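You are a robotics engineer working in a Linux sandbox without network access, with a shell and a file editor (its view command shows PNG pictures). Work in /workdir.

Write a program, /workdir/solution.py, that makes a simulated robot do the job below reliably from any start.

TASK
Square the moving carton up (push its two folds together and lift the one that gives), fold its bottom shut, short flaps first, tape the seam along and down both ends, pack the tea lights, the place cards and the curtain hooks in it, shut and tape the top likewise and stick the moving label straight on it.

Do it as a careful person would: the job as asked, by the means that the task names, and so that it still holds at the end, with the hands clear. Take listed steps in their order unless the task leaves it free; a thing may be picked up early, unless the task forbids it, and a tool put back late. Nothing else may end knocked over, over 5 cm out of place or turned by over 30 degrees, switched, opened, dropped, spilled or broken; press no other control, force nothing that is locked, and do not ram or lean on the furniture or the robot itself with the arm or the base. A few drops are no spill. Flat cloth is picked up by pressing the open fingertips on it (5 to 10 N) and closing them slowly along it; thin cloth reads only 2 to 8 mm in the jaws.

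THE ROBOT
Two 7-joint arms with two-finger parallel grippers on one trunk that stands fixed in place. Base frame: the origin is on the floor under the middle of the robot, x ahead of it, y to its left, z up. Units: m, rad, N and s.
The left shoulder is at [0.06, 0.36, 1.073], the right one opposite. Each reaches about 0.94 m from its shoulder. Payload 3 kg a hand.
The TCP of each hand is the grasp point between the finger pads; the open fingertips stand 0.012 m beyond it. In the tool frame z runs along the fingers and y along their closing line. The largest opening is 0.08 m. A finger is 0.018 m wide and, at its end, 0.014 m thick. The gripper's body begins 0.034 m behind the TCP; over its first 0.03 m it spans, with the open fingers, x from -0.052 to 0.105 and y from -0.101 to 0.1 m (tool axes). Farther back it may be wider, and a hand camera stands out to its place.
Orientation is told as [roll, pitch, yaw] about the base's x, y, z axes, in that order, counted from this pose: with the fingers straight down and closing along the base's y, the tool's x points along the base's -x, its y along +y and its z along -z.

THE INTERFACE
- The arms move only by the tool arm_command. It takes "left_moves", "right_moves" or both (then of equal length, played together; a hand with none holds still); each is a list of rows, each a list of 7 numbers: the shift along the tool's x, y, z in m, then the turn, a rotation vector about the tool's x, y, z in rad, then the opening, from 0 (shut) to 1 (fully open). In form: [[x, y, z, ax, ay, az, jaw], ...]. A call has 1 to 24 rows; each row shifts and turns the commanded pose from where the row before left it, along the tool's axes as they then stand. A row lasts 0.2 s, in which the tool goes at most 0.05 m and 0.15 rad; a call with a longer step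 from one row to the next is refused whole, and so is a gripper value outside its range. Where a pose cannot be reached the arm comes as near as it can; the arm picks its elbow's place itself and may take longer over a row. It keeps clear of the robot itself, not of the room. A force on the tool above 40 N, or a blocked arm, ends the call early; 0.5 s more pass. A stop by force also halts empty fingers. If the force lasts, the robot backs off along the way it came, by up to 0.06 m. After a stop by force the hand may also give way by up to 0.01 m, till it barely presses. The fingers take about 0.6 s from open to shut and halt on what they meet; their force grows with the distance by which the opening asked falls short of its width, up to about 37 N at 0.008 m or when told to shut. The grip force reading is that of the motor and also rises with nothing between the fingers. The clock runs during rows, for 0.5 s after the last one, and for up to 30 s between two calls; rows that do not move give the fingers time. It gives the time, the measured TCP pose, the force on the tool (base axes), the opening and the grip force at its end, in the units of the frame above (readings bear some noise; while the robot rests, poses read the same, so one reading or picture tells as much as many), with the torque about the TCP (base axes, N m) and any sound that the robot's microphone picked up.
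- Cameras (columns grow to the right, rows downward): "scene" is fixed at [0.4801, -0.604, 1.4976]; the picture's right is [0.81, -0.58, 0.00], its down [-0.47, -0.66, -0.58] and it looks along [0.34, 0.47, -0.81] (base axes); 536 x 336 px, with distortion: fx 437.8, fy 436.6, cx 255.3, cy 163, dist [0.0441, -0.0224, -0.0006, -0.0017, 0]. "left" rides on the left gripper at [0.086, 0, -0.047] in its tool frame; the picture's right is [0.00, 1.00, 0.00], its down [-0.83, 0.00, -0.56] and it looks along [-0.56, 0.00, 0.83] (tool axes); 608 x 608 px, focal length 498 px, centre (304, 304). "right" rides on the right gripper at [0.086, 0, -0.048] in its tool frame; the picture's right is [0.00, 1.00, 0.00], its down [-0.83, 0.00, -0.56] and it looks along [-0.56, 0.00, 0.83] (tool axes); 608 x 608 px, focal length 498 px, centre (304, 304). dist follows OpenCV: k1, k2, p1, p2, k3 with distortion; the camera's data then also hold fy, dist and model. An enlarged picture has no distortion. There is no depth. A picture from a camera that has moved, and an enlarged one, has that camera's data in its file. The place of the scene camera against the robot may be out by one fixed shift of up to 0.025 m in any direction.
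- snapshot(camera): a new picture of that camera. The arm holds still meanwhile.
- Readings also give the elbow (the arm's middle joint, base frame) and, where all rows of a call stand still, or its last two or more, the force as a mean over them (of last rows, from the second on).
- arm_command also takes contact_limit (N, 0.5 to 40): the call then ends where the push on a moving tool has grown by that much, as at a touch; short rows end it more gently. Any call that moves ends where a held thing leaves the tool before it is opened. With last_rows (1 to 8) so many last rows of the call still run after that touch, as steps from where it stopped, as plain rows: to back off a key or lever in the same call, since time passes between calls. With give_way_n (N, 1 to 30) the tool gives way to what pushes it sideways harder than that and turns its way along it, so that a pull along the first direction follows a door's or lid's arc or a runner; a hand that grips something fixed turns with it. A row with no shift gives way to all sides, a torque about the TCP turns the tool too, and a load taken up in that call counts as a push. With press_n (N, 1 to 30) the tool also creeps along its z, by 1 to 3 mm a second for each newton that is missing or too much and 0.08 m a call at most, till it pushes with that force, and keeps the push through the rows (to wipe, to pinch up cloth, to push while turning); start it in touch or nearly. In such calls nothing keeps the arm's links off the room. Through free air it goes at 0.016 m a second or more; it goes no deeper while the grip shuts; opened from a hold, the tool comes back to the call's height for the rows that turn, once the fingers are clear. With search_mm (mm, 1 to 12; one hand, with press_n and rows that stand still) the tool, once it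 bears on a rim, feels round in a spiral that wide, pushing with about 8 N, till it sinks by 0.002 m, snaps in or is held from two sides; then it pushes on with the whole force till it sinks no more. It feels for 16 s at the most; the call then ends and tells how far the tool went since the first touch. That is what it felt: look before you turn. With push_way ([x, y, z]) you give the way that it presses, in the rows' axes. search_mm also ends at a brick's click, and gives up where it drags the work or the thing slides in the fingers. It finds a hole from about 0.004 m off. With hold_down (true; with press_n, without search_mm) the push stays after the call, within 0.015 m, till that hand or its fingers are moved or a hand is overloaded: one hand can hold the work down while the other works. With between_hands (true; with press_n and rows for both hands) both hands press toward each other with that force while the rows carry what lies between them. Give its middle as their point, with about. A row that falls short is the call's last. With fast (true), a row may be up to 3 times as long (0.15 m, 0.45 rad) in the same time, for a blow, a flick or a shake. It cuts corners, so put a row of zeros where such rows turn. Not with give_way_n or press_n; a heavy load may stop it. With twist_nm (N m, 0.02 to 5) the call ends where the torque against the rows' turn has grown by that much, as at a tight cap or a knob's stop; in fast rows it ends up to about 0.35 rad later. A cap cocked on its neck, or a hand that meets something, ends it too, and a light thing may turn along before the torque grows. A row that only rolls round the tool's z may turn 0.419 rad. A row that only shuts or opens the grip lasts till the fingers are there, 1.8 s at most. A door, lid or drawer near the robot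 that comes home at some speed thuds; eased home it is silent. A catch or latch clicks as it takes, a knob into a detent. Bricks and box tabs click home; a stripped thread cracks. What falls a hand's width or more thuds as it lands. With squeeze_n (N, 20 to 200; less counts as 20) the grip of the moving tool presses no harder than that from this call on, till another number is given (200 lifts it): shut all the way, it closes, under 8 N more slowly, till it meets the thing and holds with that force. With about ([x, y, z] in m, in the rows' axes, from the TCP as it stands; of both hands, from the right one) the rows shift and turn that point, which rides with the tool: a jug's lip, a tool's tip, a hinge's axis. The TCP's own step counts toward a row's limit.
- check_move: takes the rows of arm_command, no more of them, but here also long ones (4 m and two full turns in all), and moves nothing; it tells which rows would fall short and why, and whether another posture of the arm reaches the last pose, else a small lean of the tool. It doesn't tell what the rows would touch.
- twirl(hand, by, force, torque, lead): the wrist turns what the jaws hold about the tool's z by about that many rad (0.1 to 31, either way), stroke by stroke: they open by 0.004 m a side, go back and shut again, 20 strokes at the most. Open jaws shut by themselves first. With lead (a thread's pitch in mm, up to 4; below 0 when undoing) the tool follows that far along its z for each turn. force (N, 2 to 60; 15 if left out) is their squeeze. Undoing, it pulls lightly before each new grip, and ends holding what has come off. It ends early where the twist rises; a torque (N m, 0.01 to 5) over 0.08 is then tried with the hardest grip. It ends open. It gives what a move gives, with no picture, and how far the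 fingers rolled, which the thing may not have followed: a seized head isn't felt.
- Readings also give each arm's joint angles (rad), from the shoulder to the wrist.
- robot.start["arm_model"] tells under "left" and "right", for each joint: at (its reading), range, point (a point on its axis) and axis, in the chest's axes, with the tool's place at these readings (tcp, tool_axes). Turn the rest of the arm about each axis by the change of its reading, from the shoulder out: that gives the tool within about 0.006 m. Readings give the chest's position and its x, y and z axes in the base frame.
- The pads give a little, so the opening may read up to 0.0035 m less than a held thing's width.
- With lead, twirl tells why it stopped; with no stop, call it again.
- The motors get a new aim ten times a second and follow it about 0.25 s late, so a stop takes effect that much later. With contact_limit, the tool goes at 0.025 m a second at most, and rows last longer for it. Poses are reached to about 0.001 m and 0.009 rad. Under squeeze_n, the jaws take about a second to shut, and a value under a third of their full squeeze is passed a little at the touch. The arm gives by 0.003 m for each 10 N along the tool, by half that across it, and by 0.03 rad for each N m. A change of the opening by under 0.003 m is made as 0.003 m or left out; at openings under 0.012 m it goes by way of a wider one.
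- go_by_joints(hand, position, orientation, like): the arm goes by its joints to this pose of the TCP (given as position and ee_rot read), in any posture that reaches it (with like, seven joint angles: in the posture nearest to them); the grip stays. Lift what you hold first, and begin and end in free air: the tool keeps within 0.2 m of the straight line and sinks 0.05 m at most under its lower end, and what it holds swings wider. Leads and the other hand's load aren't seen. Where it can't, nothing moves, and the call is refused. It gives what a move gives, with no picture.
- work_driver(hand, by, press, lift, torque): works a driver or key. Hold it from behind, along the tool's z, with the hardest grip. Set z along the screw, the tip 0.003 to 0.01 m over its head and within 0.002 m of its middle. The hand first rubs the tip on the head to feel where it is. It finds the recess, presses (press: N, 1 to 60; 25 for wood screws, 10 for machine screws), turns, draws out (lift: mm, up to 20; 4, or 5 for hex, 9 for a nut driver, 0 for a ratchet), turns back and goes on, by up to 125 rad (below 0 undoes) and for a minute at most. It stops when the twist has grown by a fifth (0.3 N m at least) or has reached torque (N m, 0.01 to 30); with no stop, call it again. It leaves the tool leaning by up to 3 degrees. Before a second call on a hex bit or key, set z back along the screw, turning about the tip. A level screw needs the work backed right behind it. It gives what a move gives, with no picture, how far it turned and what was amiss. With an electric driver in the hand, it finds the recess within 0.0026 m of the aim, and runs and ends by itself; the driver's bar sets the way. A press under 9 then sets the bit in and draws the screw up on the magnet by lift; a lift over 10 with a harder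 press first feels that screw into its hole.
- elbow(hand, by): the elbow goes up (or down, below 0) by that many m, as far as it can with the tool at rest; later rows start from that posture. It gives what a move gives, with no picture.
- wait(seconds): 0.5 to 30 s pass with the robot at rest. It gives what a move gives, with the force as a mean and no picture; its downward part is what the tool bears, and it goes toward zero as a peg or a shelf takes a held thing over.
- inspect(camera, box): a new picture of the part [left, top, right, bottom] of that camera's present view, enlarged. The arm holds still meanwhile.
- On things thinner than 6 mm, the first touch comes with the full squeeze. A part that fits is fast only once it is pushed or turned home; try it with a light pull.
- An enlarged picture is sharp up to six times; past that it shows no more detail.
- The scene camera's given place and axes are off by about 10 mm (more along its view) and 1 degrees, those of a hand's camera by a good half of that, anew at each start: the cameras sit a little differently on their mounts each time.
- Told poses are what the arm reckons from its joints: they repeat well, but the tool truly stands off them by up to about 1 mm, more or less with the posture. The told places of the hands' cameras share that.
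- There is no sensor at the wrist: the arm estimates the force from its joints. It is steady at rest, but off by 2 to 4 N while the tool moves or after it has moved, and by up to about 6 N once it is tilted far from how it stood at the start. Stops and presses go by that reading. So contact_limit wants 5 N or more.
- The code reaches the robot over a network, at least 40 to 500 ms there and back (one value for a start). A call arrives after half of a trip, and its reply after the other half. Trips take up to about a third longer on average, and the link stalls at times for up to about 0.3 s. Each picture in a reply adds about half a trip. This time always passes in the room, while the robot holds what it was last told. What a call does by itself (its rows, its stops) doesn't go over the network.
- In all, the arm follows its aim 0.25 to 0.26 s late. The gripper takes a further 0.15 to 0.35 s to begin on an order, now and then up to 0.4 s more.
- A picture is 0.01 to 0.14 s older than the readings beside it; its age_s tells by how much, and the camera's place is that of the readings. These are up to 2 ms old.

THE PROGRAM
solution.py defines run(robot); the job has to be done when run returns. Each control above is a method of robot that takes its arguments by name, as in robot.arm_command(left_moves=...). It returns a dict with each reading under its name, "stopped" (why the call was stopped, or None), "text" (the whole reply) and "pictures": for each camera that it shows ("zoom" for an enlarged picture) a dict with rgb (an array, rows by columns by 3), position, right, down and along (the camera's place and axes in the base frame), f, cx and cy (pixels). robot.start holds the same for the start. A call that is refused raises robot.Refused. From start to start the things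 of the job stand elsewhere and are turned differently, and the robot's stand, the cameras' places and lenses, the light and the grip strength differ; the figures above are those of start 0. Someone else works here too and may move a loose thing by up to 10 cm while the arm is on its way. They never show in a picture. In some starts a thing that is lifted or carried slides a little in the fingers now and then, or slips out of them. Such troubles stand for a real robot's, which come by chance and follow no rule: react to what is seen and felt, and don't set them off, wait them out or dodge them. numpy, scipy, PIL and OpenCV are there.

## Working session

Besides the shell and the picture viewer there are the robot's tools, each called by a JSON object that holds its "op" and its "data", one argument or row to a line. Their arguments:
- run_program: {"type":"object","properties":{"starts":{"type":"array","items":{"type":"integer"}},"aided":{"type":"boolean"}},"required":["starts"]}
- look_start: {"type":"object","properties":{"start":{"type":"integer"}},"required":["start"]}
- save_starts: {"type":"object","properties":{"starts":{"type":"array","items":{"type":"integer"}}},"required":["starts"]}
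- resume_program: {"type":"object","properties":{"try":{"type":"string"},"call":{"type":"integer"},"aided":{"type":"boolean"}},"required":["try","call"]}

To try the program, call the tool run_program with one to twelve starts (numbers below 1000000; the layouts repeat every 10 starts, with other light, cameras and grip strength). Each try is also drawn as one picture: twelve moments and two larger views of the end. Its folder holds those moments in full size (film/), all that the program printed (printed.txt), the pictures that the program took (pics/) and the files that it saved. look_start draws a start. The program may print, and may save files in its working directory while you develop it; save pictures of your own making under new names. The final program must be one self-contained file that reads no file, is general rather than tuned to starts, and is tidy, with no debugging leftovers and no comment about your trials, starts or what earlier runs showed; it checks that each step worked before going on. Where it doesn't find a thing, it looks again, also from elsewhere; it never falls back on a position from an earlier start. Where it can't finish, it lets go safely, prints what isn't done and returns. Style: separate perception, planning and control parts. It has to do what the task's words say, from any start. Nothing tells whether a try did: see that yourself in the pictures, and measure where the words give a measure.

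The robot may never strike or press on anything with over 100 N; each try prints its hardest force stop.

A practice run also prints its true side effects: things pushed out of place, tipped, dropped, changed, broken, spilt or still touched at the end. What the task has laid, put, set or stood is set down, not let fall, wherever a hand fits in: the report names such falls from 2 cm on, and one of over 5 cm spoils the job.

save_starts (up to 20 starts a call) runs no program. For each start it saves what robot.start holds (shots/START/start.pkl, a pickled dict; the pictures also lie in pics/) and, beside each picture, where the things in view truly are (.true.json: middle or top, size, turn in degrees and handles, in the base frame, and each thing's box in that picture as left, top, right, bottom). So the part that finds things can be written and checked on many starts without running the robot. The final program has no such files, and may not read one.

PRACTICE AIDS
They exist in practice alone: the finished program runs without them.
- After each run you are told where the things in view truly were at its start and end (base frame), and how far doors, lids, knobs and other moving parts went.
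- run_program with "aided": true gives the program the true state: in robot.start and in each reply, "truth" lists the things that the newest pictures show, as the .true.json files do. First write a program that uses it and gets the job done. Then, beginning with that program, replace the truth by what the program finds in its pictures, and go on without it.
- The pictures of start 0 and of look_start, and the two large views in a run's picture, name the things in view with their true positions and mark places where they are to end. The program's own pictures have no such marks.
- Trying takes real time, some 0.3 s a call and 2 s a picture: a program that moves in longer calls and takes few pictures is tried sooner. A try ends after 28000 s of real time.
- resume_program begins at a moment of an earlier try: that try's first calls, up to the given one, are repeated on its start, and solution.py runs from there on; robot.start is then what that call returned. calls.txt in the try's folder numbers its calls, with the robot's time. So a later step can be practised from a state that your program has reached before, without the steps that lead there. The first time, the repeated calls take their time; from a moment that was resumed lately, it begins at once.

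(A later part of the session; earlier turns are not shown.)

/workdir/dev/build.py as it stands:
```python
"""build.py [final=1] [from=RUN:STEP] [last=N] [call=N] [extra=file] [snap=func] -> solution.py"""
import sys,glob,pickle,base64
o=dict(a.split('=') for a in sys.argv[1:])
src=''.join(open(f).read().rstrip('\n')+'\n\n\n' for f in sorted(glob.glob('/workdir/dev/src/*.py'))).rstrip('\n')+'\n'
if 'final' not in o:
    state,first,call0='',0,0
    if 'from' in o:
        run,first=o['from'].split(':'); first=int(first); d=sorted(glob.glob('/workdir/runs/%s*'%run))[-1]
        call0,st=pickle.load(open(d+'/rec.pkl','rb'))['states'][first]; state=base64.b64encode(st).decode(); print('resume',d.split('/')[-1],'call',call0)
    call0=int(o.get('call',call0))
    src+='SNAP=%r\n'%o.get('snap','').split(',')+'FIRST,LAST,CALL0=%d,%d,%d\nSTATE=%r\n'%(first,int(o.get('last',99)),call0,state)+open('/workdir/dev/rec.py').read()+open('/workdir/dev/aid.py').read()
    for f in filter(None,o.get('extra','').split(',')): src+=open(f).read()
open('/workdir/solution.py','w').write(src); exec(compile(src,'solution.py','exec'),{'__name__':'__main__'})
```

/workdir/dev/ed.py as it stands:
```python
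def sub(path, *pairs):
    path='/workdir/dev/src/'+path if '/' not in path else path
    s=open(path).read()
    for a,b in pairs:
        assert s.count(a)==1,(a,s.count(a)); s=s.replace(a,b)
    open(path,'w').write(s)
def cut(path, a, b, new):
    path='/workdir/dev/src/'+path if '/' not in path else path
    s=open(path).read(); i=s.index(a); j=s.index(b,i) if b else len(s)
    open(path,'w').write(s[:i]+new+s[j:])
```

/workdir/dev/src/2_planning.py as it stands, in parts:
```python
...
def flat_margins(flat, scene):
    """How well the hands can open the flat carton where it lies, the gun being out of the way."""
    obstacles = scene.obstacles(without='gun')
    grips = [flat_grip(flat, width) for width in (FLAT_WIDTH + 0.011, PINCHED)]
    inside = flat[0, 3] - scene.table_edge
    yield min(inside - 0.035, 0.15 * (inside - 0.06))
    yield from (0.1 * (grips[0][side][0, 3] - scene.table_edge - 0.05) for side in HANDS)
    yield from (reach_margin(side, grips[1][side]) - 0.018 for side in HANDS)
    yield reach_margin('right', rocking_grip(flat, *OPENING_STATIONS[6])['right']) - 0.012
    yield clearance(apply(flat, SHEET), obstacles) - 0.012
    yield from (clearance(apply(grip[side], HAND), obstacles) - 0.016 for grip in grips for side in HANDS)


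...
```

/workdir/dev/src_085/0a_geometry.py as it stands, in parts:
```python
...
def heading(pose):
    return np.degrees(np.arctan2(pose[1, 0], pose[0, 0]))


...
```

```bash
cd /workdir && cat dev/src/1a_views.py dev/src/1b_finders.py
```

```text
# ---------------------------------------------------------------------------
# Perception: laying the edges of a model onto pictures
# ---------------------------------------------------------------------------

# Each colour as the logarithms of red and of blue against green, and the level of green.
PALETTE = {'teal': (-0.40, 0.03, 135), 'white': (0.04, -0.11, 215), 'yellow': (0.16, -0.85, 200),
           'dark': (0.04, -0.04, 80), 'brown': (0.24, -0.36, 135), 'red': (0.90, -0.15, 80), 'orange': (0.45, -0.70, 125)}


@lru_cache(maxsize=None)
def box_edges(size, step=0.004):
    """Points along the edges of a box, each with a second point a little farther along."""
    half, pairs = np.array(size) / 2, []
    for axis in range(3):
        count = min(int(size[axis] / step), 60)
        along = np.outer((np.arange(count) + 0.5) / max(count, 1) * 2 - 1, np.eye(3)[axis])
        for signs in itertools.product((-1, 1), repeat=2):
            points = (np.insert(signs, axis, 0) + along) * half
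            pairs.append(np.stack([points, points + 0.001 * np.eye(3)[axis]], axis=1))
    return np.vstack(pairs)


def ring(pose, radius):
    """The same for a circle round the z axis of a pose."""
    angles = np.linspace(0, 360, int(1600 * radius), endpoint=False)[:, None] + (0, 1)
    return apply(pose, np.stack([radius * cos(angles), radius * sin(angles), 0 * angles], axis=-1))


def line(first, last):
    """The same for a straight line."""
    points = np.linspace(first, last, max(2, round(norm(np.subtract(last, first)) / 0.004 + 0.1)))
    return np.stack([points, points + 0.001 * unit(points[-1] - points[0])], axis=1)


@dataclass
class Shape:
    """The edges that a thing shows, the boxes that may hide them, and points that have its colour."""

    edges: np.ndarray
    solids: list
    colour: str = None
    spots: np.ndarray = None

    @classmethod
    def of(cls, boxes, *lines, **paint):
        return cls(np.vstack([apply(box.pose, box_edges(box.size)) for box in boxes] + list(lines)), boxes, **paint)

    def at(self, pose):
        return Shape(apply(pose, self.edges), [Box(pose @ box.pose, box.size) for box in self.solids],
                     self.colour, self.colour and apply(pose, self.spots))


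class View:
    """A picture of a hand's camera, with the place that it was taken from."""

    DIRECTIONS = 12

    def __init__(self, picture, hand, hands, mount, scale=1.0):
        self.hand = hand
        self.rgb = cv2.resize(np.ascontiguousarray(picture['rgb'], np.uint8), None, fx=scale, fy=scale,
                              interpolation=cv2.INTER_AREA)
        self.f, self.centre = scale * picture['f'], scale * np.array([picture['cx'], picture['cy']]) - 0.5
        axes = np.column_stack([picture[name] for name in ('right', 'down', 'along')])
        self.told = frame(picture['position'], Rotation.from_matrix(axes).as_matrix())
        self.remount(mount)
        self.robot = [Box(box.pose, tuple(np.add(box.size, 0.006))) for state in hands.values()
                      for box in hand_boxes(*state) if box.distance(place(self.told)) > 0.02]
        self.tones = cv2.GaussianBlur(np.log(self.rgb.astype(np.float32) + 20), (0, 0), 0.7)
        self._edge_maps = {}

    def remount(self, mount):
        self.pose = self.told @ mount
        self.inverse = inv(self.pose)
        self.eye = place(self.pose)

    def pixels(self, points):
        local = apply(self.inverse, points)
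        return self.centre + self.f * local[..., :2] / np.maximum(local[..., 2:], 1e-3)

    def rays(self, pixels):
        """The directions of pixels, in the camera's axes."""
        return unit(np.insert((np.reshape(pixels, (-1, 2)) - self.centre) / self.f, 2, 1, axis=1))

    def clear_of(self, points, solids):
        """Which points have none of the solids before them."""
        clear = np.ones(len(points), bool)
        for box in solids:
            inverse, half = inv(box.pose), np.array(box.size)[:, None] / 2 - 0.00015
            start = apply(inverse, points[clear]).T
            way = apply(inverse, self.eye)[:, None] - start + 1e-12
            first, second = (-half - start) / way, (half - start) / way
            enter, leave = np.minimum(first, second).max(axis=0), np.maximum(first, second).min(axis=0)
            clear[clear] = np.maximum(enter, 0) >= np.minimum(leave, 1)
        return clear

    @cached_property
    def free(self):
        """The pixels that show no hand and are not at the picture's rim."""
        mask = np.zeros(self.rgb.shape[:2], np.uint8)
        mask[4:-4, 4:-4] = 1
        for box in self.robot:
            points = apply(box.pose, box_edges(box.size)[:, 0])
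            points = points[apply(self.inverse, points)[:, 2] > 0.02]
            if len(points):
                cv2.fillConvexPoly(mask, cv2.convexHull(self.pixels(points).astype(np.int32)), 0)
        return mask > 0

    def lookup(self, pixels):
        """The rows and columns of pixels; those outside the picture go to its rim."""
        columns, rows = np.moveaxis(np.clip(np.rint(pixels), 0, np.array(self.rgb.shape[1::-1]) - 1).astype(int), -1, 0)
        return rows, columns

    def sees(self, points, solids=()):
        """Which points lie in the picture with no solid and no hand before them."""
        seen = self.free[self.lookup(self.pixels(points))]
        seen[seen] = self.clear_of(points[seen], solids)
        return seen

    @cached_property
    def colours(self):
        """For each pixel the number of the nearest colour of the palette."""
        red, green, blue = np.moveaxis(np.log(cv2.GaussianBlur(self.rgb, (0, 0), 1.5).astype(np.float32) + 5), -1, 0)
        return np.argmin([(red - green - r) ** 2 + (blue - green - b) ** 2 + 0.2 * (green - float(np.log(level))) ** 2
                          for r, b, level in PALETTE.values()], axis=0).astype(np.uint8)

    def coloured(self, points, colour):
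        where = self.lookup(self.pixels(points))
        return (self.colours[where] == list(PALETTE).index(colour)) & self.free[where]

    def sample(self, image, pixels):
        pixels = np.asarray(pixels, np.float32)
        grid = pixels.reshape(len(pixels), -1, 2)
        values = cv2.remap(image, grid, None, cv2.INTER_LINEAR, borderMode=cv2.BORDER_REPLICATE)
        return values.reshape(*pixels.shape[:-1], -1)

    def edge_maps(self, blur):
        """For each direction, how much more plainly than by chance the pixels lie near an edge across it.

        To save memory, the maps hold hundredths in bytes, and the more blurred ones every second pixel.
        """
        if blur not in self._edge_maps:
            tones, every, maps = cv2.GaussianBlur(self.tones, (0, 0), 0.8), 1 if blur < 3 else 2, []
            gx, gy = (cv2.Sobel(tones, -1, *order) / 8 for order in ((1, 0), (0, 1)))
            xx, xy, yy = (np.einsum('ijk,ijk->ij', a, b) for a, b in ((gx, gx), (gx, gy), (gy, gy)))
            for angle in np.arange(self.DIRECTIONS) * 180 / self.DIRECTIONS:
                c, s = float(cos(angle)), float(sin(angle))
                across = np.maximum(c * c * xx + 2 * c * s * xy + s * s * yy, 0)
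                strength = np.maximum(np.sqrt(across) - 1.5 * np.sqrt(np.maximum(xx + yy - across, 0)) - 0.006, 0)
                plain = self.free * strength / (strength + 0.03)
                excess = (cv2.GaussianBlur(plain, (0, 0), blur) - cv2.blur(plain, (12 * blur + 1,) * 2)) * blur ** 0.5
                maps.append(np.rint(np.clip(100 * excess * self.free, -127, 127)[::every, ::every]).astype(np.int8))
            self._edge_maps[blur] = np.stack(maps), every
        return self._edge_maps[blur]

    def agreement(self, edges, blur):
        """How well each edge point lies on an edge of the picture."""
        (maps, every), pixels = self.edge_maps(blur), self.pixels(edges)
        along = pixels[..., 1, :] - pixels[..., 0, :]
        direction = np.rint(np.arctan2(-along[..., 0], along[..., 1]) * self.DIRECTIONS / np.pi).astype(int)
        rows, columns = self.lookup(pixels[..., 0, :] + (every - 1) / 2)
        return maps[direction % self.DIRECTIONS, rows // every, columns // every] / 100

    def nearest_edges(self, edges, reach):
        """For each edge point a pixel on the picture's edge within reach, the way across it and its plainness."""
        pixels, ahead = self.pixels(edges).swapaxes(0, 1)
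        along = unit(ahead - pixels + 1e-9)
        across, offsets = along[:, ::-1] * (1, -1), np.arange(-reach - 2, reach + 2.1, 0.5)
        tones = sum(self.sample(self.tones, (pixels + step * along)[:, None] + offsets[:, None] * across[:, None])
                    for step in (-2, -1, 0, 1, 2)) / 5
        slope = norm(tones[:, 2:] - tones[:, :-2], axis=-1)
        before, middle, after = slope[:, :-2], slope[:, 1:-1], slope[:, 2:]
        plainness = np.maximum(middle - 0.012, 0)
        plainness = (middle >= before) * (middle > after) * plainness / (plainness + 0.03)
        best = np.arange(len(edges)), np.argmax(plainness * np.exp(-(offsets[2:-2] / reach) ** 2), axis=1)
        fraction = (after - before)[best] / np.maximum((2 * middle - before - after)[best], 1e-6) / 4
        found = offsets[2:-2][best[1]] + np.clip(fraction, -0.25, 0.25)
        return pixels + found[:, None] * across, across, plainness[best]


def shown(view, shape, others):
    return view.sees(shape.edges[:, 0], [*shape.solids, *others])


def changed(points, changes):
    """Points after each of some changes of pose, in portions."""
    for part in np.array_split(changes, len(changes) * points.size // 100000 + 1):
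        moved = points.reshape(-1, 3) @ part[:, :3, :3].swapaxes(1, 2) + part[:, None, :3, 3]
        yield moved.reshape(len(part), *points.shape)


def cover(views, shape, changes):
    """How many of a shape's spots show its colour after each change of its pose."""
    return np.concatenate([sum(view.coloured(spots, shape.colour).sum(axis=1) for view in views)
                           for spots in changed(shape.spots, changes)])


def search(views, shape, changes, blur, count=120):
    """How well a shape's edges agree with the pictures after each change of its pose."""
    scores, edges = np.zeros(len(changes)), shape.edges[::len(shape.edges) // count + 1]
    for view in views:
        outer = edges[view.clear_of(edges[:, 0], shape.solids)]
        scores += np.concatenate([view.agreement(moved, blur).sum(axis=1) for moved in changed(outer, changes)])
    return scores


def slides(pose, reach, step, turn, turn_step):
    """Changes that slide a pose over the table and turn it about the vertical."""
    spots = [spot for spot in itertools.product(span(-reach, reach, step), repeat=2) if np.hypot(*spot) < reach + step]
    turns = np.array([frame(place(pose)) @ rz(angle) @ frame(-place(pose)) for angle in span(-turn, turn, turn_step)])
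    changes = np.repeat(turns[None], len(spots), axis=0)
    changes[:, :, :2, 3] += np.array(spots)[:, None]
    return changes.reshape(-1, 4, 4)


def slid(pose, values):
    """A pose shifted over the table and turned about the vertical."""
    return frame(place(pose) + (*values[:2], 0), rz(values[2])[:3, :3] @ pose[:3, :3])


def merit(views, shape, others, blur):
    """How well a shape agrees with the pictures; an edge that does not show counts against it."""
    return sum((view.agreement(shape.edges[shown(view, shape, others)], blur) - 0.1).sum() for view in views)


def support(views, shape, others):
    """The share of a shape's edges in view that the pictures bear out."""
    hits = []
    for view in views:
        edges = shape.edges[shown(view, shape, others)]
        if len(edges):
            found, _, plainness = view.nearest_edges(edges, 2)
            hits.extend(plainness * (norm(found - view.pixels(edges[:, 0]), axis=1) < 1.5))
    return np.sum(hits) / (len(hits) + 20)


def refine(views, model, spread, others, reaches=(5, 3, 2, 2), start=None):
    """The values for which a model's edges lie best on those of the pictures.

    The model makes a shape from the values; the spread tells how far from 0 each is likely to be.
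    """
    spread = np.array(spread, float)
    values = np.zeros(len(spread)) if start is None else start
    for reach in reaches:
        shape, pairs = model(values), []
        for view in views:
            seen = shown(view, shape, others)
            if seen.any():
                pairs.append((view, seen, *view.nearest_edges(shape.edges[seen], reach)))

        def misses(values):
            points = model(values).edges[:, 0]
            return np.concatenate([[]] + [((view.pixels(points[seen]) - found) * across).sum(axis=1)
                                          for view, seen, found, across, _ in pairs])

        miss, plainness = misses(values), np.concatenate([[]] + [pair[-1] for pair in pairs])
        slopes = np.column_stack([(misses(values + step) - miss) * 100 for step in np.diag(spread) / 100])
        step = np.zeros(len(values))
        for _ in range(8):
            weights = 0.1 * plainness / (1 + ((miss + slopes @ step) / (0.35 * reach)) ** 2)
            step = -np.linalg.solve(slopes.T * weights @ slopes + np.eye(len(step)),
                                    slopes.T * weights @ miss + values / spread)
        values = values + step * spread
    return values


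# ---------------------------------------------------------------------------
# Perception: how the cameras sit on the hands
# ---------------------------------------------------------------------------

MOUNT_SPREAD = np.tile([0.005, 0.005, 0.007, 0.5, 0.5, 0.5], 2)


def remount(views, values):
    """Give the views the mounts that six values for each hand's camera stand for."""
    mounts = {hand: nudge(values[6 * index:][:6]) for index, hand in enumerate(HANDS)}
    for view in views:
        view.remount(mounts[view.hand])
    return mounts


def matched_rays(views):
    """For each pair of views, the rays of the features that both show."""
    sift, features, pairs = cv2.SIFT_create(2500, contrastThreshold=0.015), [], []
    for view in views:
        points, traits = sift.detectAndCompute(cv2.cvtColor(view.rgb, cv2.COLOR_RGB2GRAY), None)
        if len(points) > 2:
            features.append((view, view.rays([point.pt for point in points]), traits))
    for (first, first_rays, first_traits), (second, second_rays, second_traits) in itertools.combinations(features, 2):
        matches = cv2.BFMatcher().knnMatch(first_traits, second_traits, k=2)
        index = np.array([(a.queryIdx, a.trainIdx) for a, b in matches if a.distance < 0.75 * b.distance])
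        if len(index):
            pairs.append((first, second, first_rays[index[:, 0]], second_rays[index[:, 1]]))
    return pairs


def mounts_by_features(views):
    """How far each camera sits off its told place: its rays must meet those of the other views."""
    def misses(scaled, pairs):
        remount(views, scaled * MOUNT_SPREAD)
        for first, second, first_rays, second_rays in pairs:
            rays = first_rays @ first.pose[:3, :3].T, second_rays @ second.pose[:3, :3].T
            normals = np.cross(second.eye - first.eye, rays)
            yield first.f * np.sum(normals[0] * rays[1], axis=1) / np.hypot(*norm(normals, axis=2))

    def residuals(scaled, pairs):
        return np.concatenate([miss / np.sqrt(max(len(miss) / 20, 1)) for miss in misses(scaled, pairs)] + [scaled])

    matches, scaled = matched_rays(views), np.zeros(12)
    for gate in (20, 6, 2.5, 2):
        pairs = [(first, second, first_rays[abs(miss) < gate], second_rays[abs(miss) < gate])
                 for (first, second, first_rays, second_rays), miss in zip(matches, misses(scaled, matches))]
        scaled = least_squares(residuals, scaled, args=(pairs,), loss='soft_l1', f_scale=gate / 4).x
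    return scaled * MOUNT_SPREAD


def mounts_by_edges(views, rough, poses, others):
    """The mounts with which all pictures of the things at these poses agree best."""
    def model(values):
        remount(views, values)
        shapes = [SHAPES[name].at(slid(poses[name], change)) for name, change in zip(poses, values[12:].reshape(-1, 3))]
        return Shape(np.vstack([shape.edges for shape in shapes]), [box for shape in shapes for box in shape.solids])

    spread = [*MOUNT_SPREAD, *(0.01, 0.01, 3) * len(poses)]
    return refine(views, model, spread, others, (8, 6, 4, 3, 2, 2), np.append(rough, np.zeros(3 * len(poses))))[:12]


# ---------------------------------------------------------------------------
# Perception: finding the things
# ---------------------------------------------------------------------------

class NotSeen(Trouble):
    """The pictures do not show a thing."""


def grid(xs, ys, z):
    return np.array([(x, y, z) for x in xs for y in ys])


def outline(*corners):
    return np.vstack([line(*ends) for ends in itertools.pairwise(corners)])


def block_shape(size, colour):
    spots = grid(np.linspace(-0.42, 0.42, 4), (-0.36, 0.36), 0.5) * size
    return Shape.of([Box(np.eye(4), size)], colour=colour, spots=spots)


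def gun_shapes():
    """The tape gun from the side of its roll, and from the side of its steel plate."""
    hub = shift(*ROLL_CENTRE)
    handle = box_from(np.eye(4), *(np.add(ends, (0.001, -0.001)) for ends in HANDLE))
    rim, core = (ring(hub @ shift(z=0.024), radius) for radius in (ROLL_RADIUS, 0.038))
    spots = np.vstack([grid([place(handle.pose)[0]], (-0.18, -0.215, -0.25, -0.285), 0.017),
                       apply(hub, grid((-0.02, 0.02), (-0.02, 0.02), 0.024))])
    roll_side = Shape.of([handle], rim, core, ring(hub @ shift(z=0.029), 0.014), ring(shift(z=0.025), ROLLER_RADIUS),
                         colour='red', spots=spots)
    plate = outline(*[(x, y, -0.029) for x, y in PLATE + PLATE[:1]])
    beside_plate = np.vstack([rim, core]) * (1, 1, -1)
    return roll_side, Shape.of([handle], plate, beside_plate[beside_plate[:, 0, 0] < PLATE[0][0] - 0.004],
                               rim[rim[:, 0, 0] > ROLL_CENTRE[0] + 0.025])


def flat_shape():
    """The flat carton's upper layer, a short and a long wall with two flaps each; the slits count most."""
    lines = []
    for body, reach, fold, flap, slit, low in ((0.047, 0.128, 0.1913, 0.1875, 0.0329, 0.0065),
                                               (0.051, 0.132, -0.1913, -0.1875, 0.0277, 0.0112)):
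        lines += [line((-body, fold, low), (body, fold, low)), line((-reach, flap, 0.002), (-reach, slit, 0.002))]
        for side in (1, -1):
            corners = np.array([(body, flap, low), (reach, flap, low), (reach, slit, 0.012), (body, slit, 0.012)])
            corners[:, 0] *= side
            lines += [outline(*corners)] + 3 * [line(*corners[2:])]
    return Shape.of([], *lines)


SHAPES = {'board': block_shape(BOARD_SIZE, 'dark'), 'label': block_shape((*LABEL_SIZE, 0.0004), 'white'),
          'flat carton': flat_shape(), 'tape': Shape.of([], *(line((-0.1, y, 0), (0.1, y, 0)) for y in (-0.024, 0.024))),
          **dict(zip(('tape gun', 'held gun'), gun_shapes())),
          **{name: block_shape(size, PACK_COLOURS[name]) for name, size in PACK_SIZES.items()}}


def candidates(views, shape, pose, reach, turn, count, others=()):
    """The likeliest poses of a shape that has slid over the table from a pose, but not into other things."""
    placed, size = shape.at(pose), norm(np.ptp(shape.edges[:, 0], axis=0)) / 2
    blur = 3 if size < 0.1 else 6 if reach > 0.05 else 4
    step = 0.0015 * blur * min(1, 1500 * max(norm(view.eye - place(pose)) / view.f for view in views))
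    changes = slides(pose, reach, step, turn, np.degrees(1.3 * step / size))
    for box in others:
        changes = changes[box.distance((changes @ pose)[:, :3, 3]) > 0.01]
    if shape.colour:
        counts = cover(views, placed, changes)
        changes = changes[np.argsort(-counts)[:min(8000 // len(views), np.sum(counts >= 0.6 * counts.max()))]]
    scores, poses = search(views, placed, changes, blur), changes @ pose
    ends = poses[:, :3, 3] + size * np.array([1, -1])[:, None, None] * poses[:, :3, 0]
    for _ in range(count):
        best = np.argmax(scores)
        yield poses[best]
        scores[norm(ends - ends[:, best, None], axis=-1).max(axis=0) < 3 * step] = -np.inf


def fit(views, shape, pose, others):
    """The pose next to a rough one; a fine search tells close parallel edges apart."""
    def refined(start, reaches):
        return slid(start, refine(views, lambda values: shape.at(slid(start, values)), (0.01, 0.01, 5), others, reaches))

    pose = refined(pose, (8, 6, 4))
    changes = slides(pose, 0.005, 0.001, 0, 1)
    return refined(changes[np.argmax(search(views, shape.at(pose), changes, 1, 300))] @ pose, (2, 2))


def require(views, name, shape, others, least):
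    """Make sure that the pictures bear out a shape's edges and its colour."""
    share = support(views, shape, others)
    if shape.colour:
        hits = [view.coloured(shape.spots, shape.colour)[view.sees(shape.spots, others)] for view in views]
        share *= min(1, 2 * sum(map(np.sum, hits)) / max(sum(map(len, hits)), 3))
    if share < least:
        raise NotSeen(f'the {name} cannot be seen')


def find(views, name, guess, reach, turn, others=(), shape=None, least=0.5):
    """The pose of a thing that lies within some distance and angle of a guess."""
    shape = shape or SHAPES[name]
    fits = [fit(views, shape, rough, others) for rough in candidates(views, shape, guess, reach, turn, 4, others)]
    best = max(fits, key=lambda pose: merit(views, shape.at(pose), others, 1))
    require(views, name, shape.at(best), others, least)
    return best


def find_table_edge(views, board):
    xs = board[0, 3] + span(-0.3, -0.18, 0.002)
    edge = Shape.of([], line((0, -0.5, TABLE), (0, 0.35, TABLE)))
    return xs[np.argmax(search(views, edge, np.array([shift(x) for x in xs]), 3))]


def find_all(views):
    """The cameras' mounts, the scene and the flat carton."""
    rough = mounts_by_features(views)
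    remount(views, rough)
    board = find(views, 'board', shift(0.8, 0.15, BOARD_TOP - BOARD_SIZE[2] / 2), 0.2, 25)
    label = find(views, 'label', board @ shift(0.08, 0, LABEL_HEIGHT - board[2, 3]), 0.1, 25)
    others = [feeder_box(label)]
    poses = {'board': board, 'label': label,
             'tape gun': find(views, 'tape gun', shift(0.9, -0.5, GUN_HEIGHT) @ rz(-90), 0.22, 55),
             'flat carton': find(views, 'flat carton', shift(0.75, -0.2, TABLE), 0.16, 22)}
    for name, size in PACK_SIZES.items():
        poses[name] = find(views, name, board @ shift(-0.06, 0, (BOARD_SIZE[2] + size[2]) / 2), 0.17, 90, others)
    mounts = remount(views, mounts_by_edges(views, rough, poses, others))
    poses = {name: fit(views, SHAPES[name], pose, others) for name, pose in poses.items()}
    scene = Scene(find_table_edge(views, board), Box(poses['board'], BOARD_SIZE), poses['label'], poses['tape gun'],
                  {name: Box(poses[name], size) for name, size in PACK_SIZES.items()})
    return mounts, scene, poses['flat carton']


def find_pack(views, name, guess, reach, turn, others):
    return Box(find(views, name, guess.pose, reach, turn, others, block_shape(guess.size, PACK_COLOURS[name])), guess.size)


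def find_stray_pack(views, name, around, board, others):
    """A pack anywhere around a place, on the board or on the table, on its back or on its side."""
    length, width, height = PACK_SIZES[name]
    found = []
    for size, level in itertools.product(((length, width, height), (length, height, width)), (BOARD_TOP, TABLE)):
        shape = block_shape(size, PACK_COLOURS[name])
        with suppress(NotSeen):
            pose = find(views, name, shift(*around[:2], level + size[2] / 2), 0.25, 90, others, shape)
            if (board.distance([*pose[:2, 3], BOARD_TOP]) < 0.001) == (level == BOARD_TOP):
                found.append((support(views, shape.at(pose), others), Box(pose, size)))
    if not found:
        raise NotSeen(f'the {name} cannot be seen')
    return max(found, key=lambda entry: entry[0])[1]


def find_gripped_pack(views, name, guess):
    """A pack between the fingers, in whose shade its colour tells little."""
    return find(views, name, guess.pose, 0.045, 3, shape=block_shape(guess.size, None), least=0)


def find_stray_gun(views, around):
    """The gun anywhere around a place and turned any way."""
    shape = SHAPES['tape gun'].at(inv(shift(*ROLL_CENTRE)))
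    return find(views, 'tape gun', shift(*around[:2], GUN_HEIGHT), 0.3, 180, shape=shape) @ inv(shift(*ROLL_CENTRE))


def find_held_gun(views, guess):
    """The pose of the gun in the hand, which may have slid or swung between the jaws."""
    def slipped(values):
        return guess @ shift(*GRIP_SPOT) @ frame(values[:3]) @ rx(values[3]) @ inv(shift(*GRIP_SPOT))

    shape = SHAPES['held gun']
    trials = np.array(list(itertools.product([0], span(-0.03, 0.03, 0.004), span(-0.012, 0.012, 0.004), span(-20, 20, 1.5))))
    scores = search(views, shape.at(guess), np.array([slipped(values) for values in trials]) @ inv(guess), 3)
    values = refine(views, lambda values: shape.at(slipped(values)), (0.001, 0.02, 0.004, 10), (), (6, 4, 3, 2, 2),
                    trials[np.argmax(scores)])
    require(views, 'tape gun', shape.at(slipped(values)), (), 0.4)
    return slipped(values * (0, 1, 1, 1))


def fit_carton(views, carton, reaches):
    def changed_by(values):
        return Carton(slid(carton.pose, values), carton.corner + values[3], tuple(carton.upper + values[4:]), carton.lower)

    spread = [0.01, 0.01, 5, 3] + [6 if flap in carton.loose_flaps else 0.01 for flap in FLAPS]
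    return changed_by(refine(views, lambda values: Shape.of(changed_by(values).boxes()), spread, (), reaches))


def find_carton(views, guess):
    """The carton near a guess; two views also tell a flap that stands quite otherwise."""
    def worth(trial):
        return merit(views, Shape.of(trial.boxes()), (), 2)

    shape = Shape.of(replace(guess, pose=np.eye(4)).boxes())
    poses = [*candidates(views, shape, guess.pose, 0.025, 10, 1), *candidates(views, shape, guess.pose, 0.12, 30, 2)]
    carton = max((fit_carton(views, replace(guess, pose=pose), (8, 6, 4)) for pose in poses), key=worth)
    if len(views) > 1:
        carton = max([carton] + [fit_carton(views, replace(carton, corner=carton.corner + change), (6, 4, 3))
                                 for change in (-5, 5)], key=worth)
        for flap in FLAPS[::-1]:
            if flap in carton.loose_flaps:
                other = max((carton.folded({flap: angle}) for angle in span(-40, 84, 4)), key=worth)
                carton = other if worth(other) > worth(carton) + 5 else carton
    carton = fit_carton(views, carton, (4, 3, 2, 2))
    distance, angle = apart(carton.pose, guess.pose)
    require(views, 'carton', Shape.of(carton.boxes()), (), 0.25 if distance < 0.015 and angle < 5 else 0.36)
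    return carton
```

```bash
cd /workdir && cat dev/t40.py && cat dev/scn.py && cat dev/ik.py | head -80 && cat dev/fin.py && cat dev/rec.py dev/aid.py
```

```text
exec(open('dev/scn.py').read())
for k in range(10):
    S,F=scene(k); old=S.table_edge
    for edge in (old, 0.605 if k==4 else 0.556):
        S.table_edge=edge
        G=plan_flat_place(F,S); W=plan_work_place(S); P=plan_standing_spot(W,S)
        g=flat_grip(G,0.394)
        s=lambda M:'(%.3f %.3f|%3.0f)'%(*place(M)[:2],heading(M))
        print(k,'edge %.3f'%edge,'flat',s(F),'->',s(G),'hands in %.3f %.3f'%(g['left'][0,3]-edge,g['right'][0,3]-edge),'m %.3f'%min(flat_margins(G,S)),'work',s(W),'spot',s(P))
exec(open('/workdir/dev/off.py').read())
def unplain(x):
    if isinstance(x, tuple) and len(x) == 2 and isinstance(x[0], str): return globals()[x[0]](**{k: unplain(v) for k, v in x[1].items()})
    if isinstance(x, dict): return {k: unplain(v) for k, v in x.items()}
    return x
EDGE=[0.565,0.555,0.55,0.56,0.615,0.565,0.57,0.58,0.545,0.575]
def scene(k):
    q=pickle.load(open('/workdir/runs/071_start%d/rec.pkl'%(30+k),'rb'))['queries']
    S=unplain(pickle.loads(q[0]['result'])); F=pickle.loads(q[1]['result']); return S,F
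def top(im,box,col,t=1):
    c=box.corners()[:,:2]; u=np.stack([(0.35-c[:,1])*380,(1.0-c[:,0])*380],1); cv2.polylines(im,[cv2.convexHull(u.astype(np.int32))],True,col,t)
def sheetbox(F): return box_from(F,(-0.131,0.131),(-0.1915,0.1915),(0,0.008))
def canvas(S):
    im=np.full((200,440,3),255,np.uint8); r=int((1-S.table_edge)*380); im[r]=(150,150,150)
    for b in S.obstacles(): top(im,b,(0,0,0))
    return im
if __name__=='__main__' and 'scn' in sys.argv[0]:
    ims=[]
    for k in range(10):
        S,F=scene(k); im=canvas(S); top(im,sheetbox(F),(200,120,0)); G=plan_flat_place(F,S); top(im,sheetbox(G),(0,160,0))
        for h,p in flat_grip(G,0.394).items():
            for b in hand_boxes(p,0.048)[:3]: top(im,b,(0,0,255))
        cv2.putText(im,str(k),(5,20),0,0.7,(255,0,0),2); ims.append(im); print(k,round(S.table_edge,3),EDGE[k],place(F)[:2],round(heading(F)),place(S.gun)[:2],round(heading(S.gun)))
    sheet(ims,3)
ALL=[d[5:] for d in sorted(glob.glob('runs/07[18]*')+glob.glob('runs/080*'))]
def Cal(n):
    R=Run(n)
    if os.path.exists('dev/cal/%s.pkl'%n): R.mount,R.P=pickle.load(open('dev/cal/%s.pkl'%n,'rb'))
    return R
def Q(R,kind): return [dict(q,guess=unplain(pickle.loads(q['guess'])),result=unplain(pickle.loads(q['result'])),k=k) for k,q in enumerate(R.rec['queries']) if q['kind']==kind]
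def err(a,b,per=360): return '(%3.0f %3.0f %4.1f)'%(*((place(a)-place(b))[:2]*1000),wrap(heading(a)-heading(b),per))
import math
exec(open('/workdir/dev/t10.py').read().split("_best=")[0]); exec(open('/workdir/dev/kin.py').read())
_s=pickle.load(open('/workdir/shots/0/start.pkl','rb')); K={h:Kin(_s['arm_model'][h],np.array([0,0,1.073])) for h in HANDS}
def nat(h,M):
    S=[q for q in K[h].all(M[:3,3],M[:3,:3],n=24) if K[h].fk(q)[2][3][2]>1.05 and q[1]>-1.2 and abs(q[0])<1.6]
    if not S: return 'none'
    mar=lambda q:np.minimum(q-K[h].lo,K[h].hi-q).min()
    q=max(S,key=mar); return '%s lim %.2f elbow %s n=%d'%(np.round(q,1),mar(q),np.round(K[h].fk(q)[2][3],2),len(S))
def finale(job):
    C = job.carton; a = job.arms
    with suppress(Trouble):
        a.swing('right', viewpoint(apply(C.face, (-0.112, 0, -0.03)), 25, 30, 0.3)); job.look('right')
    for az, pitch in ((150, 55), (135, 55), (120, 55), (110, 50)):
        with suppress(Trouble):
            a.swing('right', viewpoint(apply(C.face, (0.112, 0, -0.03)), az, pitch, 0.25)); job.look('right'); break
    with suppress(Trouble):
        a.swing('right', vantage('right', place(job.work) + 0.14 * Z, 55, 47))
import pickle
np.set_printoptions(precision=3, suppress=True, linewidth=170)
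class Recorder:
    """dev only: logs pictures' places and the truth"""
    def __init__(s, robot):
        s._r = robot; s.start = robot.start; s.Refused = robot.Refused; s.truth = {}; s.log = []; s.calls = 0; s.tag = ''; s.fresh = {}
        s.note(robot.start); s.last = robot.start
    def note(s, r):
        for t in r.get('truth') or []:
            s.truth[t['name'].replace('moving carton ', '')] = t; s.fresh[t['name'].replace('moving carton ', '')] = s.calls
    def __getattr__(s, name):
        f = getattr(s._r, name)
        def call(**kw):
            r = f(**kw); s.calls += 1; s.note(r)
            if 'left_position' in r: s.last = r
            if name == 'snapshot':
                p = r['pictures'][kw['camera']]
                s.log.append(dict(call=s.calls, tag=s.tag, camera=kw['camera'], position=np.array(p['position']), truth=r.get('truth'), reply={k: v for k, v in s.last.items() if k not in ('pictures', 'truth', 'text', 'arm_model')}))
            return r
        return call
    def save(s, **more):
        pickle.dump(dict(log=s.log, **more), open('rec.pkl', 'wb'))
import base64, traceback, builtins, sys, time
LOG = []
def print(*a, **k): LOG.append(' '.join(map(str, a)))
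REC = None
def short(M): return '(%.3f %.3f %.3f|%.0f)' % (*place(M), heading(M))
def tpose(t, d=0): return frame(t['centre']) @ rz(t['yaw'] + d)
def near_yaw(M, guess): return M if guess is None or M[:3, 0] @ guess[:3, 0] > 0 else M @ rz(180)
def err(a, b, per=360): return '(%.0f %.0f %.1f)' % (*((place(a) - place(b))[:2] * 1000), wrap(heading(a) - heading(b), per))
def true_flat():
    F = tpose(REC.truth['moving carton'], 90) @ shift(0, -0.08); F[2, 3] = TABLE; return F
def true_gun():
    t = REC.truth['red tape gun']
    return frame(t['handles'][0]) @ rz(t['yaw'] - 90) @ shift(0.034, 0.2366)
def true_carton(guess):
    T = REC.truth; t = T['moving carton']; z = t['centre'][2]; bottom_up = z > 0.84
    recent = max(('left wall', 'right wall', 'back wall'), key=lambda k: REC.fresh.get(k, -1))
    th = T[recent]['now'] if recent != 'back wall' else 180 - T[recent]['now']
    if bottom_up:
        F = rz(t['yaw'] + 180); c = np.array(t['centre']) - WIDTH / 2 * apply(F, (cos(th), sin(th), 0))
    else:
        F = rz(wrap(t['yaw'], 180)); c = np.array(t['centre']) - WIDTH / 2 * apply(F, (cos(180 - th), sin(180 - th), 0)); th = 180 - th
    c[2] = TABLE + (STANDING if bottom_up else CLOSED)
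    C = Carton(near_yaw(frame(c) @ F, guess.pose), th, guess.upper, guess.lower); up = {}
    for k, f in T.items():
        if k.endswith('bottom flap' if bottom_up else 'top flap') and REC.fresh[k] >= REC.calls - 2:
            up[min(FLAPS, key=lambda i: norm(place(C.wall(i)[0])[:2] - f['pivot'][:2]))] = f['now']
    return C.folded(up), up
def plain(x):
    if isinstance(x, (Box, Carton, Scene)): return (type(x).__name__, {k: plain(v) for k, v in x.__dict__.items()})
    if isinstance(x, dict): return {k: plain(v) for k, v in x.items()}
    return x
def unplain(x):
    if isinstance(x, tuple) and len(x) == 2 and isinstance(x[0], str): return globals()[x[0]](**{k: unplain(v) for k, v in x[1].items()})
    if isinstance(x, dict): return {k: unplain(v) for k, v in x.items()}
    return x
def told(kind, views, guess, result, **more):
    REC.queries.append(dict(kind=kind, views=[v.index for v in views], guess=pickle.dumps(plain(guess)), result=pickle.dumps(plain(result)), **more))
SHARE = [0]; DEPTH = [0]
_require = require
def require(views, name, shape, others, least):
    SHARE[0] = support(views, shape, others); _require(views, name, shape, others, least)
def pics(views): return 'p' + ','.join(str(v.index) for v in views)
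def truth_of(name):
    key = {'flat carton': 'moving carton', 'tape gun': 'red tape gun', 'label': 'moving label'}.get(name, name)
    if key not in REC.truth or REC.fresh[key] < REC.calls - 2: return None
    return true_flat() if name == 'flat carton' else true_gun() if name == 'tape gun' else tpose(REC.truth[key], 90 * (name == 'label'))
_find = find
def find(views, name, guess, reach, turn, *a, **k):
    if DEPTH[0]: return _find(views, name, guess, reach, turn, *a, **k)
    T = truth_of(name); R = None
    try:
        R = _find(views, name, guess, reach, turn, *a, **k); return R
    except NotSeen:
        if name in LENIENT and reach < 0.02: return guess
        raise
    finally:
        told('find', views, guess, T, name=name, found=R, reach=reach, turn=turn, scale=views[0].rgb.shape[0] / 608)
        print('  %s %s r%.2f s%.2f' % (name, pics(views), reach, SHARE[0]), 'NOTSEEN' if R is None else 'moved ' + err(R, guess, 180), '' if T is None else 'err ' + err(guess if R is None else R, T, 180))
_find_all = find_all
def find_all(views):
    DEPTH[0] += 1
    try: m, S, F = _find_all(views)
    finally: DEPTH[0] -= 1
    told('scene', views, None, S)
    if 'moving label' in REC.truth: print('  scene', 'edge %.3f' % S.table_edge, 'flat', err(F, true_flat()), 'gun', err(S.gun, true_gun()), 'label', err(S.label, tpose(REC.truth['moving label'], 90)), *(err(b.pose, tpose(REC.truth[n]), 180) for n, b in S.packs.items()))
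    return m, S, F
_find_carton = find_carton
def find_carton(views, guess):
    C = None
    try: C = _find_carton(views, guess); return C
    finally:
        line = '  carton %s s%.2f ' % (pics(views), SHARE[0]) + ('NOTSEEN' if C is None else '%s moved %s c%.0f %s' % (short(C.pose), err(C.pose, guess.pose), C.corner, np.round(C.upper).astype(int)))
        T, seen = true_carton(guess) if 'moving carton' in REC.truth else (None, {}); told('carton', views, guess, T, seen=seen, found=plain(C))
        if T is not None:
            c = C or guess; line += ' err %s c%+.0f %s tilt %s' % (err(c.pose, T.pose), c.corner - T.corner, [int(c.upper[i] - seen[i]) if i in seen else '' for i in FLAPS], REC.truth['moving carton']['tilt'])
        print(line)
_find_held_gun = find_held_gun
def find_held_gun(views, guess):
    G = None; T = None
    try: G = _find_held_gun(views, guess); return G
    finally:
        f = lambda G: 'NOTSEEN' if G is None else '%s %.1f' % (np.round(place(inv(guess) @ G) * 1000, 1), np.degrees(turn_between(guess, G))[0])
        if 'red tape gun' in REC.truth:
            t = REC.truth['red tape gun']; mk = lambda p: guess @ shift(-0.034, -0.188 + p[1], p[2]) @ rx(p[0] * 1000) @ shift(0.034, 0.188)
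            T = mk(least_squares(lambda p: np.r_[apply(mk(p), (-0.034, -0.2366, 0)) - t['handles'][0], apply(mk(p), (-0.0512, -0.1431, 0)) - t['centre']], np.zeros(3)).x)
        told('held', views, guess, T, found=G); print('  held gun %s s%.2f' % (pics(views), SHARE[0]), f(G), '' if T is None else 'true ' + f(T))
_look = Job.look
def look(self, *hands, **k):
    views = _look(self, *hands, **k)
    for i, v in enumerate(views): v.index = len(REC.log) - len(views) + i
    return views
Job.look = look
_move = Arms.move
QLO, QHI = np.array([[-2.86234, 2.86234], [-1.72788, 1.72788], [-2.86234, 2.86234], [0.10472, 3.03687], [-2.86234, 2.86234], [-0.57596, 3.12414], [-3.64774, 2.07694]]).T
def move(self, *a, **k):
    f = sys._getframe(1); inner = f.f_code.co_name
    while f.f_code.co_name in ('together', 'grip', 'move', 'lower'): f = f.f_back
    n = len(self.heard); r = None
    try: r = _move(self, *a, **k); return r
    finally:
        line = ' TOUCH' if r else ''
        for h in HANDS:
            F = self.force(h); e = (place(self.pose(h)) - place(self.aim[h])) * 1000
            if norm(F) > 6.5 or norm(e) > 3.5: line += ' %s F%s e%s' % (h[0], np.round(F).astype(int), np.round(e).astype(int))
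            q = np.array(self.reply[h + '_joint angles']); m = np.minimum(q - QLO, QHI - q)
            if (h in k or h in (k.get('jaws') or ()) or len(a) == 2) and (m.min() < 0.12 or f.f_code.co_name == 'open_and_stand'): line += ' %s%s q%s' % (h[0], ' LIM%d' % (m.argmin() + 1) if m.min() < 0.12 else '', str(np.round(q, 1)).replace('  ', ' '))
            if inner == 'grip' and k['jaws'].get(h) == 0: line += ' gap %.4f' % self.gap(h)
        if f.f_code.co_name in SNAP:
            REC.snapshot(camera='scene'); t = REC.truth['moving carton']
            line += ' | p%d c%s y%.0f t%.0f w%s' % (len(REC.log), np.round(t['centre'], 3), t['yaw'], t['tilt'], [round(REC.truth[k]['now']) for k in ('left wall', 'right wall') if REC.fresh.get(k) == REC.calls])
        if line or self.heard[n:]: print('   #%d %s:%d' % (REC.calls + CALL0, f.f_code.co_name, f.f_lineno), line, ' '.join(sorted(set(self.heard[n:].replace('heard:', ' ').replace(',', ' ').split()))))
Arms.move = move
_init = Trouble.__init__
def init(self, *a):
    _init(self, *a); f = sys._getframe(1); st = []
    while f and f.f_code.co_name not in ('persist', 'run'): st.append('%s:%d' % (f.f_code.co_name, f.f_lineno)); f = f.f_back
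    if not isinstance(self, NotSeen): print('   !! #%d' % (REC.calls + CALL0), str(a[0])[:150], [s for s in st if not s.startswith(('move', 'together', 'ensure'))][:3], *(np.round(JOB.arms.reply[h + '_joint angles'], 1) for h in HANDS))
Trouble.__init__ = init
STATE_KEYS = ('mount', 'scene', 'flat', 'carton', 'work', 'standing_spot', 'packed', 'gun_home', 'gun_aside', 'gun_grip', 'taken')
LENIENT = ()
def finale(job): pass
def run(robot):
    global REC, JOB
    REC = Recorder(robot); REC.queries = []; JOB = job = Job(REC); states = {}; ok = True
    if STATE:
        st = pickle.loads(base64.b64decode(STATE)); job.arms.posture = st.pop('posture'); aim = st.pop('aim'); job.arms.aim = {h: aim[h] if apart(aim[h], job.arms.aim[h])[0] < 0.02 else job.arms.aim[h] for h in HANDS}; job.arms.jaw = st.pop('jaw'); REC.truth = {**st.pop('truth'), **REC.truth}; REC.fresh = {k: -9 for k in REC.truth}
        for k, v in st.items(): setattr(job, k, unplain(v))
    def keep(i): states[i] = (REC.calls + CALL0, pickle.dumps(dict({k: plain(getattr(job, k)) for k in STATE_KEYS}, posture=job.arms.posture, aim=job.arms.aim, jaw=job.arms.jaw, truth=REC.truth)))
    try:
        for i, (name, step) in list(enumerate(job.steps()))[FIRST:LAST]:
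            if i > FIRST: job.arms.wait(0.5)
            keep(i); REC.tag = name; print('== %d %s (call %d, %.0f s)' % (i, name, REC.calls + CALL0, job.arms.reply['time']))
            ok = job.persist(name, step)
            if not ok: job.give_up(); break
        if ok: job.arms.wait(0.5); keep(min(LAST, 22)); REC.tag = 'finale'; finale(job)
    except Exception as e:
        ok = False; print('CRASH', repr(e), [(f.name, f.lineno) for f in traceback.extract_tb(e.__traceback__)][1:][-4:])
    REC.save(mount=job.mount, states=states, queries=REC.queries); open('log.txt', 'w').write('\n'.join(LOG) + '\n')
    builtins.print('OK' if ok else 'FAILED', *[l[:90] for l in LOG if l.startswith(('Could', 'CRASH', 'The'))][:5], sep=' | ')
```

```bash
cd /workdir && export OMP_NUM_THREADS=1 OPENBLAS_NUM_THREADS=1 && python3 dev/build.py && time python3 dev/t40.py && python3 - <<'E'
exec(open('dev/ed.py').read())
sub('2_planning.py',("""    yield min(inside - 0.035, 0.15 * (inside - 0.06))
""","""    yield min(inside - 0.035, 0.15 * (inside - 0.06))
    yield 0.001 * (8 - heading(flat))  # turned farther, it brings the left wrist close to its limits
"""))
E
python3 dev/build.py && time python3 dev/t40.py
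```

```text
0 edge 0.571 flat (0.732 -0.207| -4) -> (0.722 -0.227| -4) hands in 0.166 0.137 m 0.007 work (0.660 -0.220| -5) spot (0.660 -0.260|  0)
0 edge 0.556 flat (0.732 -0.207| -4) -> (0.722 -0.227| -4) hands in 0.181 0.152 m 0.007 work (0.660 -0.220| -5) spot (0.660 -0.260|  0)
1 edge 0.583 flat (0.732 -0.220| -3) -> (0.672 -0.320| -3) hands in 0.100 0.078 m 0.002 work (0.670 -0.170| -5) spot (0.670 -0.280|  0)
1 edge 0.556 flat (0.732 -0.220| -3) -> (0.672 -0.320| -3) hands in 0.127 0.105 m 0.002 work (0.660 -0.220| -5) spot (0.660 -0.280|  0)
2 edge 0.565 flat (0.755 -0.310|  0) -> (0.635 -0.400|  5) hands in 0.052 0.088 m -0.000 work (0.650 -0.240| -5) spot (0.650 -0.360|  0)
2 edge 0.556 flat (0.755 -0.310|  0) -> (0.615 -0.400|  0) hands in 0.059 0.059 m -0.000 work (0.650 -0.240| -5) spot (0.650 -0.360|  0)
3 edge 0.584 flat (0.724 -0.256|  7) -> (0.714 -0.296|  7) hands in 0.104 0.155 m 0.004 work (0.670 -0.170| -5) spot (0.670 -0.250|  0)
3 edge 0.556 flat (0.724 -0.256|  7) -> (0.714 -0.296|  7) hands in 0.132 0.183 m 0.004 work (0.660 -0.220| -5) spot (0.660 -0.250|  0)
4 edge 0.612 flat (0.791 -0.355| -4) -> (0.651 -0.385|  6) hands in 0.018 0.061 m -0.003 work (0.680 -0.270| -2) spot (0.680 -0.380|  5)
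4 edge 0.605 flat (0.791 -0.355| -4) -> (0.651 -0.385|  6) hands in 0.025 0.068 m -0.003 work (0.670 -0.280| -2) spot (0.670 -0.390|  5)
5 edge 0.592 flat (0.736 -0.159| 11) -> (0.706 -0.249| 11) hands in 0.075 0.154 m 0.001 work (0.680 -0.150| -5) spot (0.680 -0.220|  0)
5 edge 0.556 flat (0.736 -0.159| 11) -> (0.656 -0.189| 11) hands in 0.061 0.140 m 0.001 work (0.660 -0.220| -5) spot (0.660 -0.220|  0)
6 edge 0.579 flat (0.748 -0.225| 23) -> (0.698 -0.315|  8) hands in 0.090 0.148 m 0.003 work (0.670 -0.180| -5) spot (0.670 -0.280|  0)
6 edge 0.556 flat (0.748 -0.225| 23) -> (0.668 -0.245| 18) hands in 0.048 0.177 m -0.000 work (0.660 -0.220| -5) spot (0.660 -0.280|  0)
7 edge 0.570 flat (0.722 -0.317| -8) -> (0.642 -0.397|  7) hands in 0.047 0.097 m -0.000 work (0.660 -0.240| -5) spot (0.660 -0.370|  0)
7 edge 0.556 flat (0.722 -0.317| -8) -> (0.622 -0.397|  2) hands in 0.059 0.073 m 0.001 work (0.640 -0.260| -5) spot (0.640 -0.370|  0)
8 edge 0.549 flat (0.703 -0.299| -5) -> (0.693 -0.279| -5) hands in 0.162 0.126 m 0.002 work (0.650 -0.220| -2) spot (0.650 -0.310|  0)
8 edge 0.556 flat (0.703 -0.299| -5) -> (0.693 -0.279| -5) hands in 0.155 0.119 m 0.002 work (0.650 -0.220| -2) spot (0.650 -0.310|  0)
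9 edge 0.568 flat (0.726 -0.211|  1) -> (0.746 -0.231|  1) hands in 0.175 0.182 m 0.000 work (0.660 -0.220| -5) spot (0.660 -0.280|  0)
9 edge 0.556 flat (0.726 -0.211|  1) -> (0.746 -0.231|  1) hands in 0.187 0.194 m 0.000 work (0.660 -0.220| -5) spot (0.660 -0.280|  0)
0 edge 0.571 flat (0.732 -0.207| -4) -> (0.722 -0.227| -4) hands in 0.166 0.137 m 0.007 work (0.660 -0.220| -5) spot (0.660 -0.260|  0)
0 edge 0.556 flat (0.732 -0.207| -4) -> (0.722 -0.227| -4) hands in 0.181 0.152 m 0.007 work (0.660 -0.220| -5) spot (0.660 -0.260|  0)
1 edge 0.583 flat (0.732 -0.220| -3) -> (0.672 -0.320| -3) hands in 0.100 0.078 m 0.002 work (0.670 -0.170| -5) spot (0.670 -0.280|  0)
1 edge 0.556 flat (0.732 -0.220| -3) -> (0.672 -0.320| -3) hands in 0.127 0.105 m 0.002 work (0.660 -0.220| -5) spot (0.660 -0.280|  0)
2 edge 0.565 flat (0.755 -0.310|  0) -> (0.635 -0.400|  5) hands in 0.052 0.088 m -0.000 work (0.650 -0.240| -5) spot (0.650 -0.360|  0)
2 edge 0.556 flat (0.755 -0.310|  0) -> (0.615 -0.400|  0) hands in 0.059 0.059 m -0.000 work (0.650 -0.240| -5) spot (0.650 -0.360|  0)
3 edge 0.584 flat (0.724 -0.256|  7) -> (0.714 -0.296|  7) hands in 0.104 0.155 m 0.001 work (0.670 -0.170| -5) spot (0.670 -0.250|  0)
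3 edge 0.556 flat (0.724 -0.256|  7) -> (0.714 -0.296|  7) hands in 0.132 0.183 m 0.001 work (0.660 -0.220| -5) spot (0.660 -0.250|  0)
4 edge 0.612 flat (0.791 -0.355| -4) -> (0.651 -0.385|  6) hands in 0.018 0.061 m -0.003 work (0.680 -0.270| -2) spot (0.680 -0.380|  5)
4 edge 0.605 flat (0.791 -0.355| -4) -> (0.651 -0.385|  6) hands in 0.025 0.068 m -0.003 work (0.670 -0.280| -2) spot (0.670 -0.390|  5)
5 edge 0.592 flat (0.736 -0.159| 11) -> (0.766 -0.179|  1) hands in 0.171 0.178 m 0.004 work (0.680 -0.150| -5) spot (0.680 -0.220|  0)
5 edge 0.556 flat (0.736 -0.159| 11) -> (0.766 -0.179|  1) hands in 0.207 0.214 m 0.004 work (0.660 -0.220| -5) spot (0.660 -0.220|  0)
6 edge 0.579 flat (0.748 -0.225| 23) -> (0.698 -0.315|  8) hands in 0.090 0.148 m -0.000 work (0.670 -0.180| -5) spot (0.670 -0.280|  0)
6 edge 0.556 flat (0.748 -0.225| 23) -> (0.698 -0.315|  8) hands in 0.113 0.171 m -0.000 work (0.660 -0.220| -5) spot (0.660 -0.280|  0)
7 edge 0.570 flat (0.722 -0.317| -8) -> (0.642 -0.397|  7) hands in 0.047 0.097 m -0.000 work (0.660 -0.240| -5) spot (0.660 -0.370|  0)
7 edge 0.556 flat (0.722 -0.317| -8) -> (0.622 -0.397|  2) hands in 0.059 0.073 m 0.001 work (0.640 -0.260| -5) spot (0.640 -0.370|  0)
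8 edge 0.549 flat (0.703 -0.299| -5) -> (0.693 -0.279| -5) hands in 0.162 0.126 m 0.002 work (0.650 -0.220| -2) spot (0.650 -0.310|  0)
8 edge 0.556 flat (0.703 -0.299| -5) -> (0.693 -0.279| -5) hands in 0.155 0.119 m 0.002 work (0.650 -0.220| -2) spot (0.650 -0.310|  0)
9 edge 0.568 flat (0.726 -0.211|  1) -> (0.746 -0.231|  1) hands in 0.175 0.182 m 0.000 work (0.660 -0.220| -5) spot (0.660 -0.280|  0)
9 edge 0.556 flat (0.726 -0.211|  1) -> (0.746 -0.231|  1) hands in 0.187 0.194 m 0.000 work (0.660 -0.220| -5) spot (0.660 -0.280|  0)
real	0m44.132s
user	0m42.979s
sys	0m0.071s

real	0m44.533s
user	0m42.969s
sys	0m0.079s
```

```bash
cd /workdir && python3 dev/build.py final=1 && python3 dev/lint.py | tail -12; python3 dev/build.py extra=dev/fin.py && python3 -c "import ast;ast.parse(open('solution.py').read())" && rm -rf dev/src_092 && cp -r dev/src dev/src_092
```

```text
unused local face splay_grip
unused local across splay_grip
unused local height splay_grip
unused local spot wall_grip
unused local across wall_grip
unused local part move
unused local hand genexpr
unused local scale look
unused local state look
unused local held keep_at_work
unused ['run']
long lines 3 of 1996
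```

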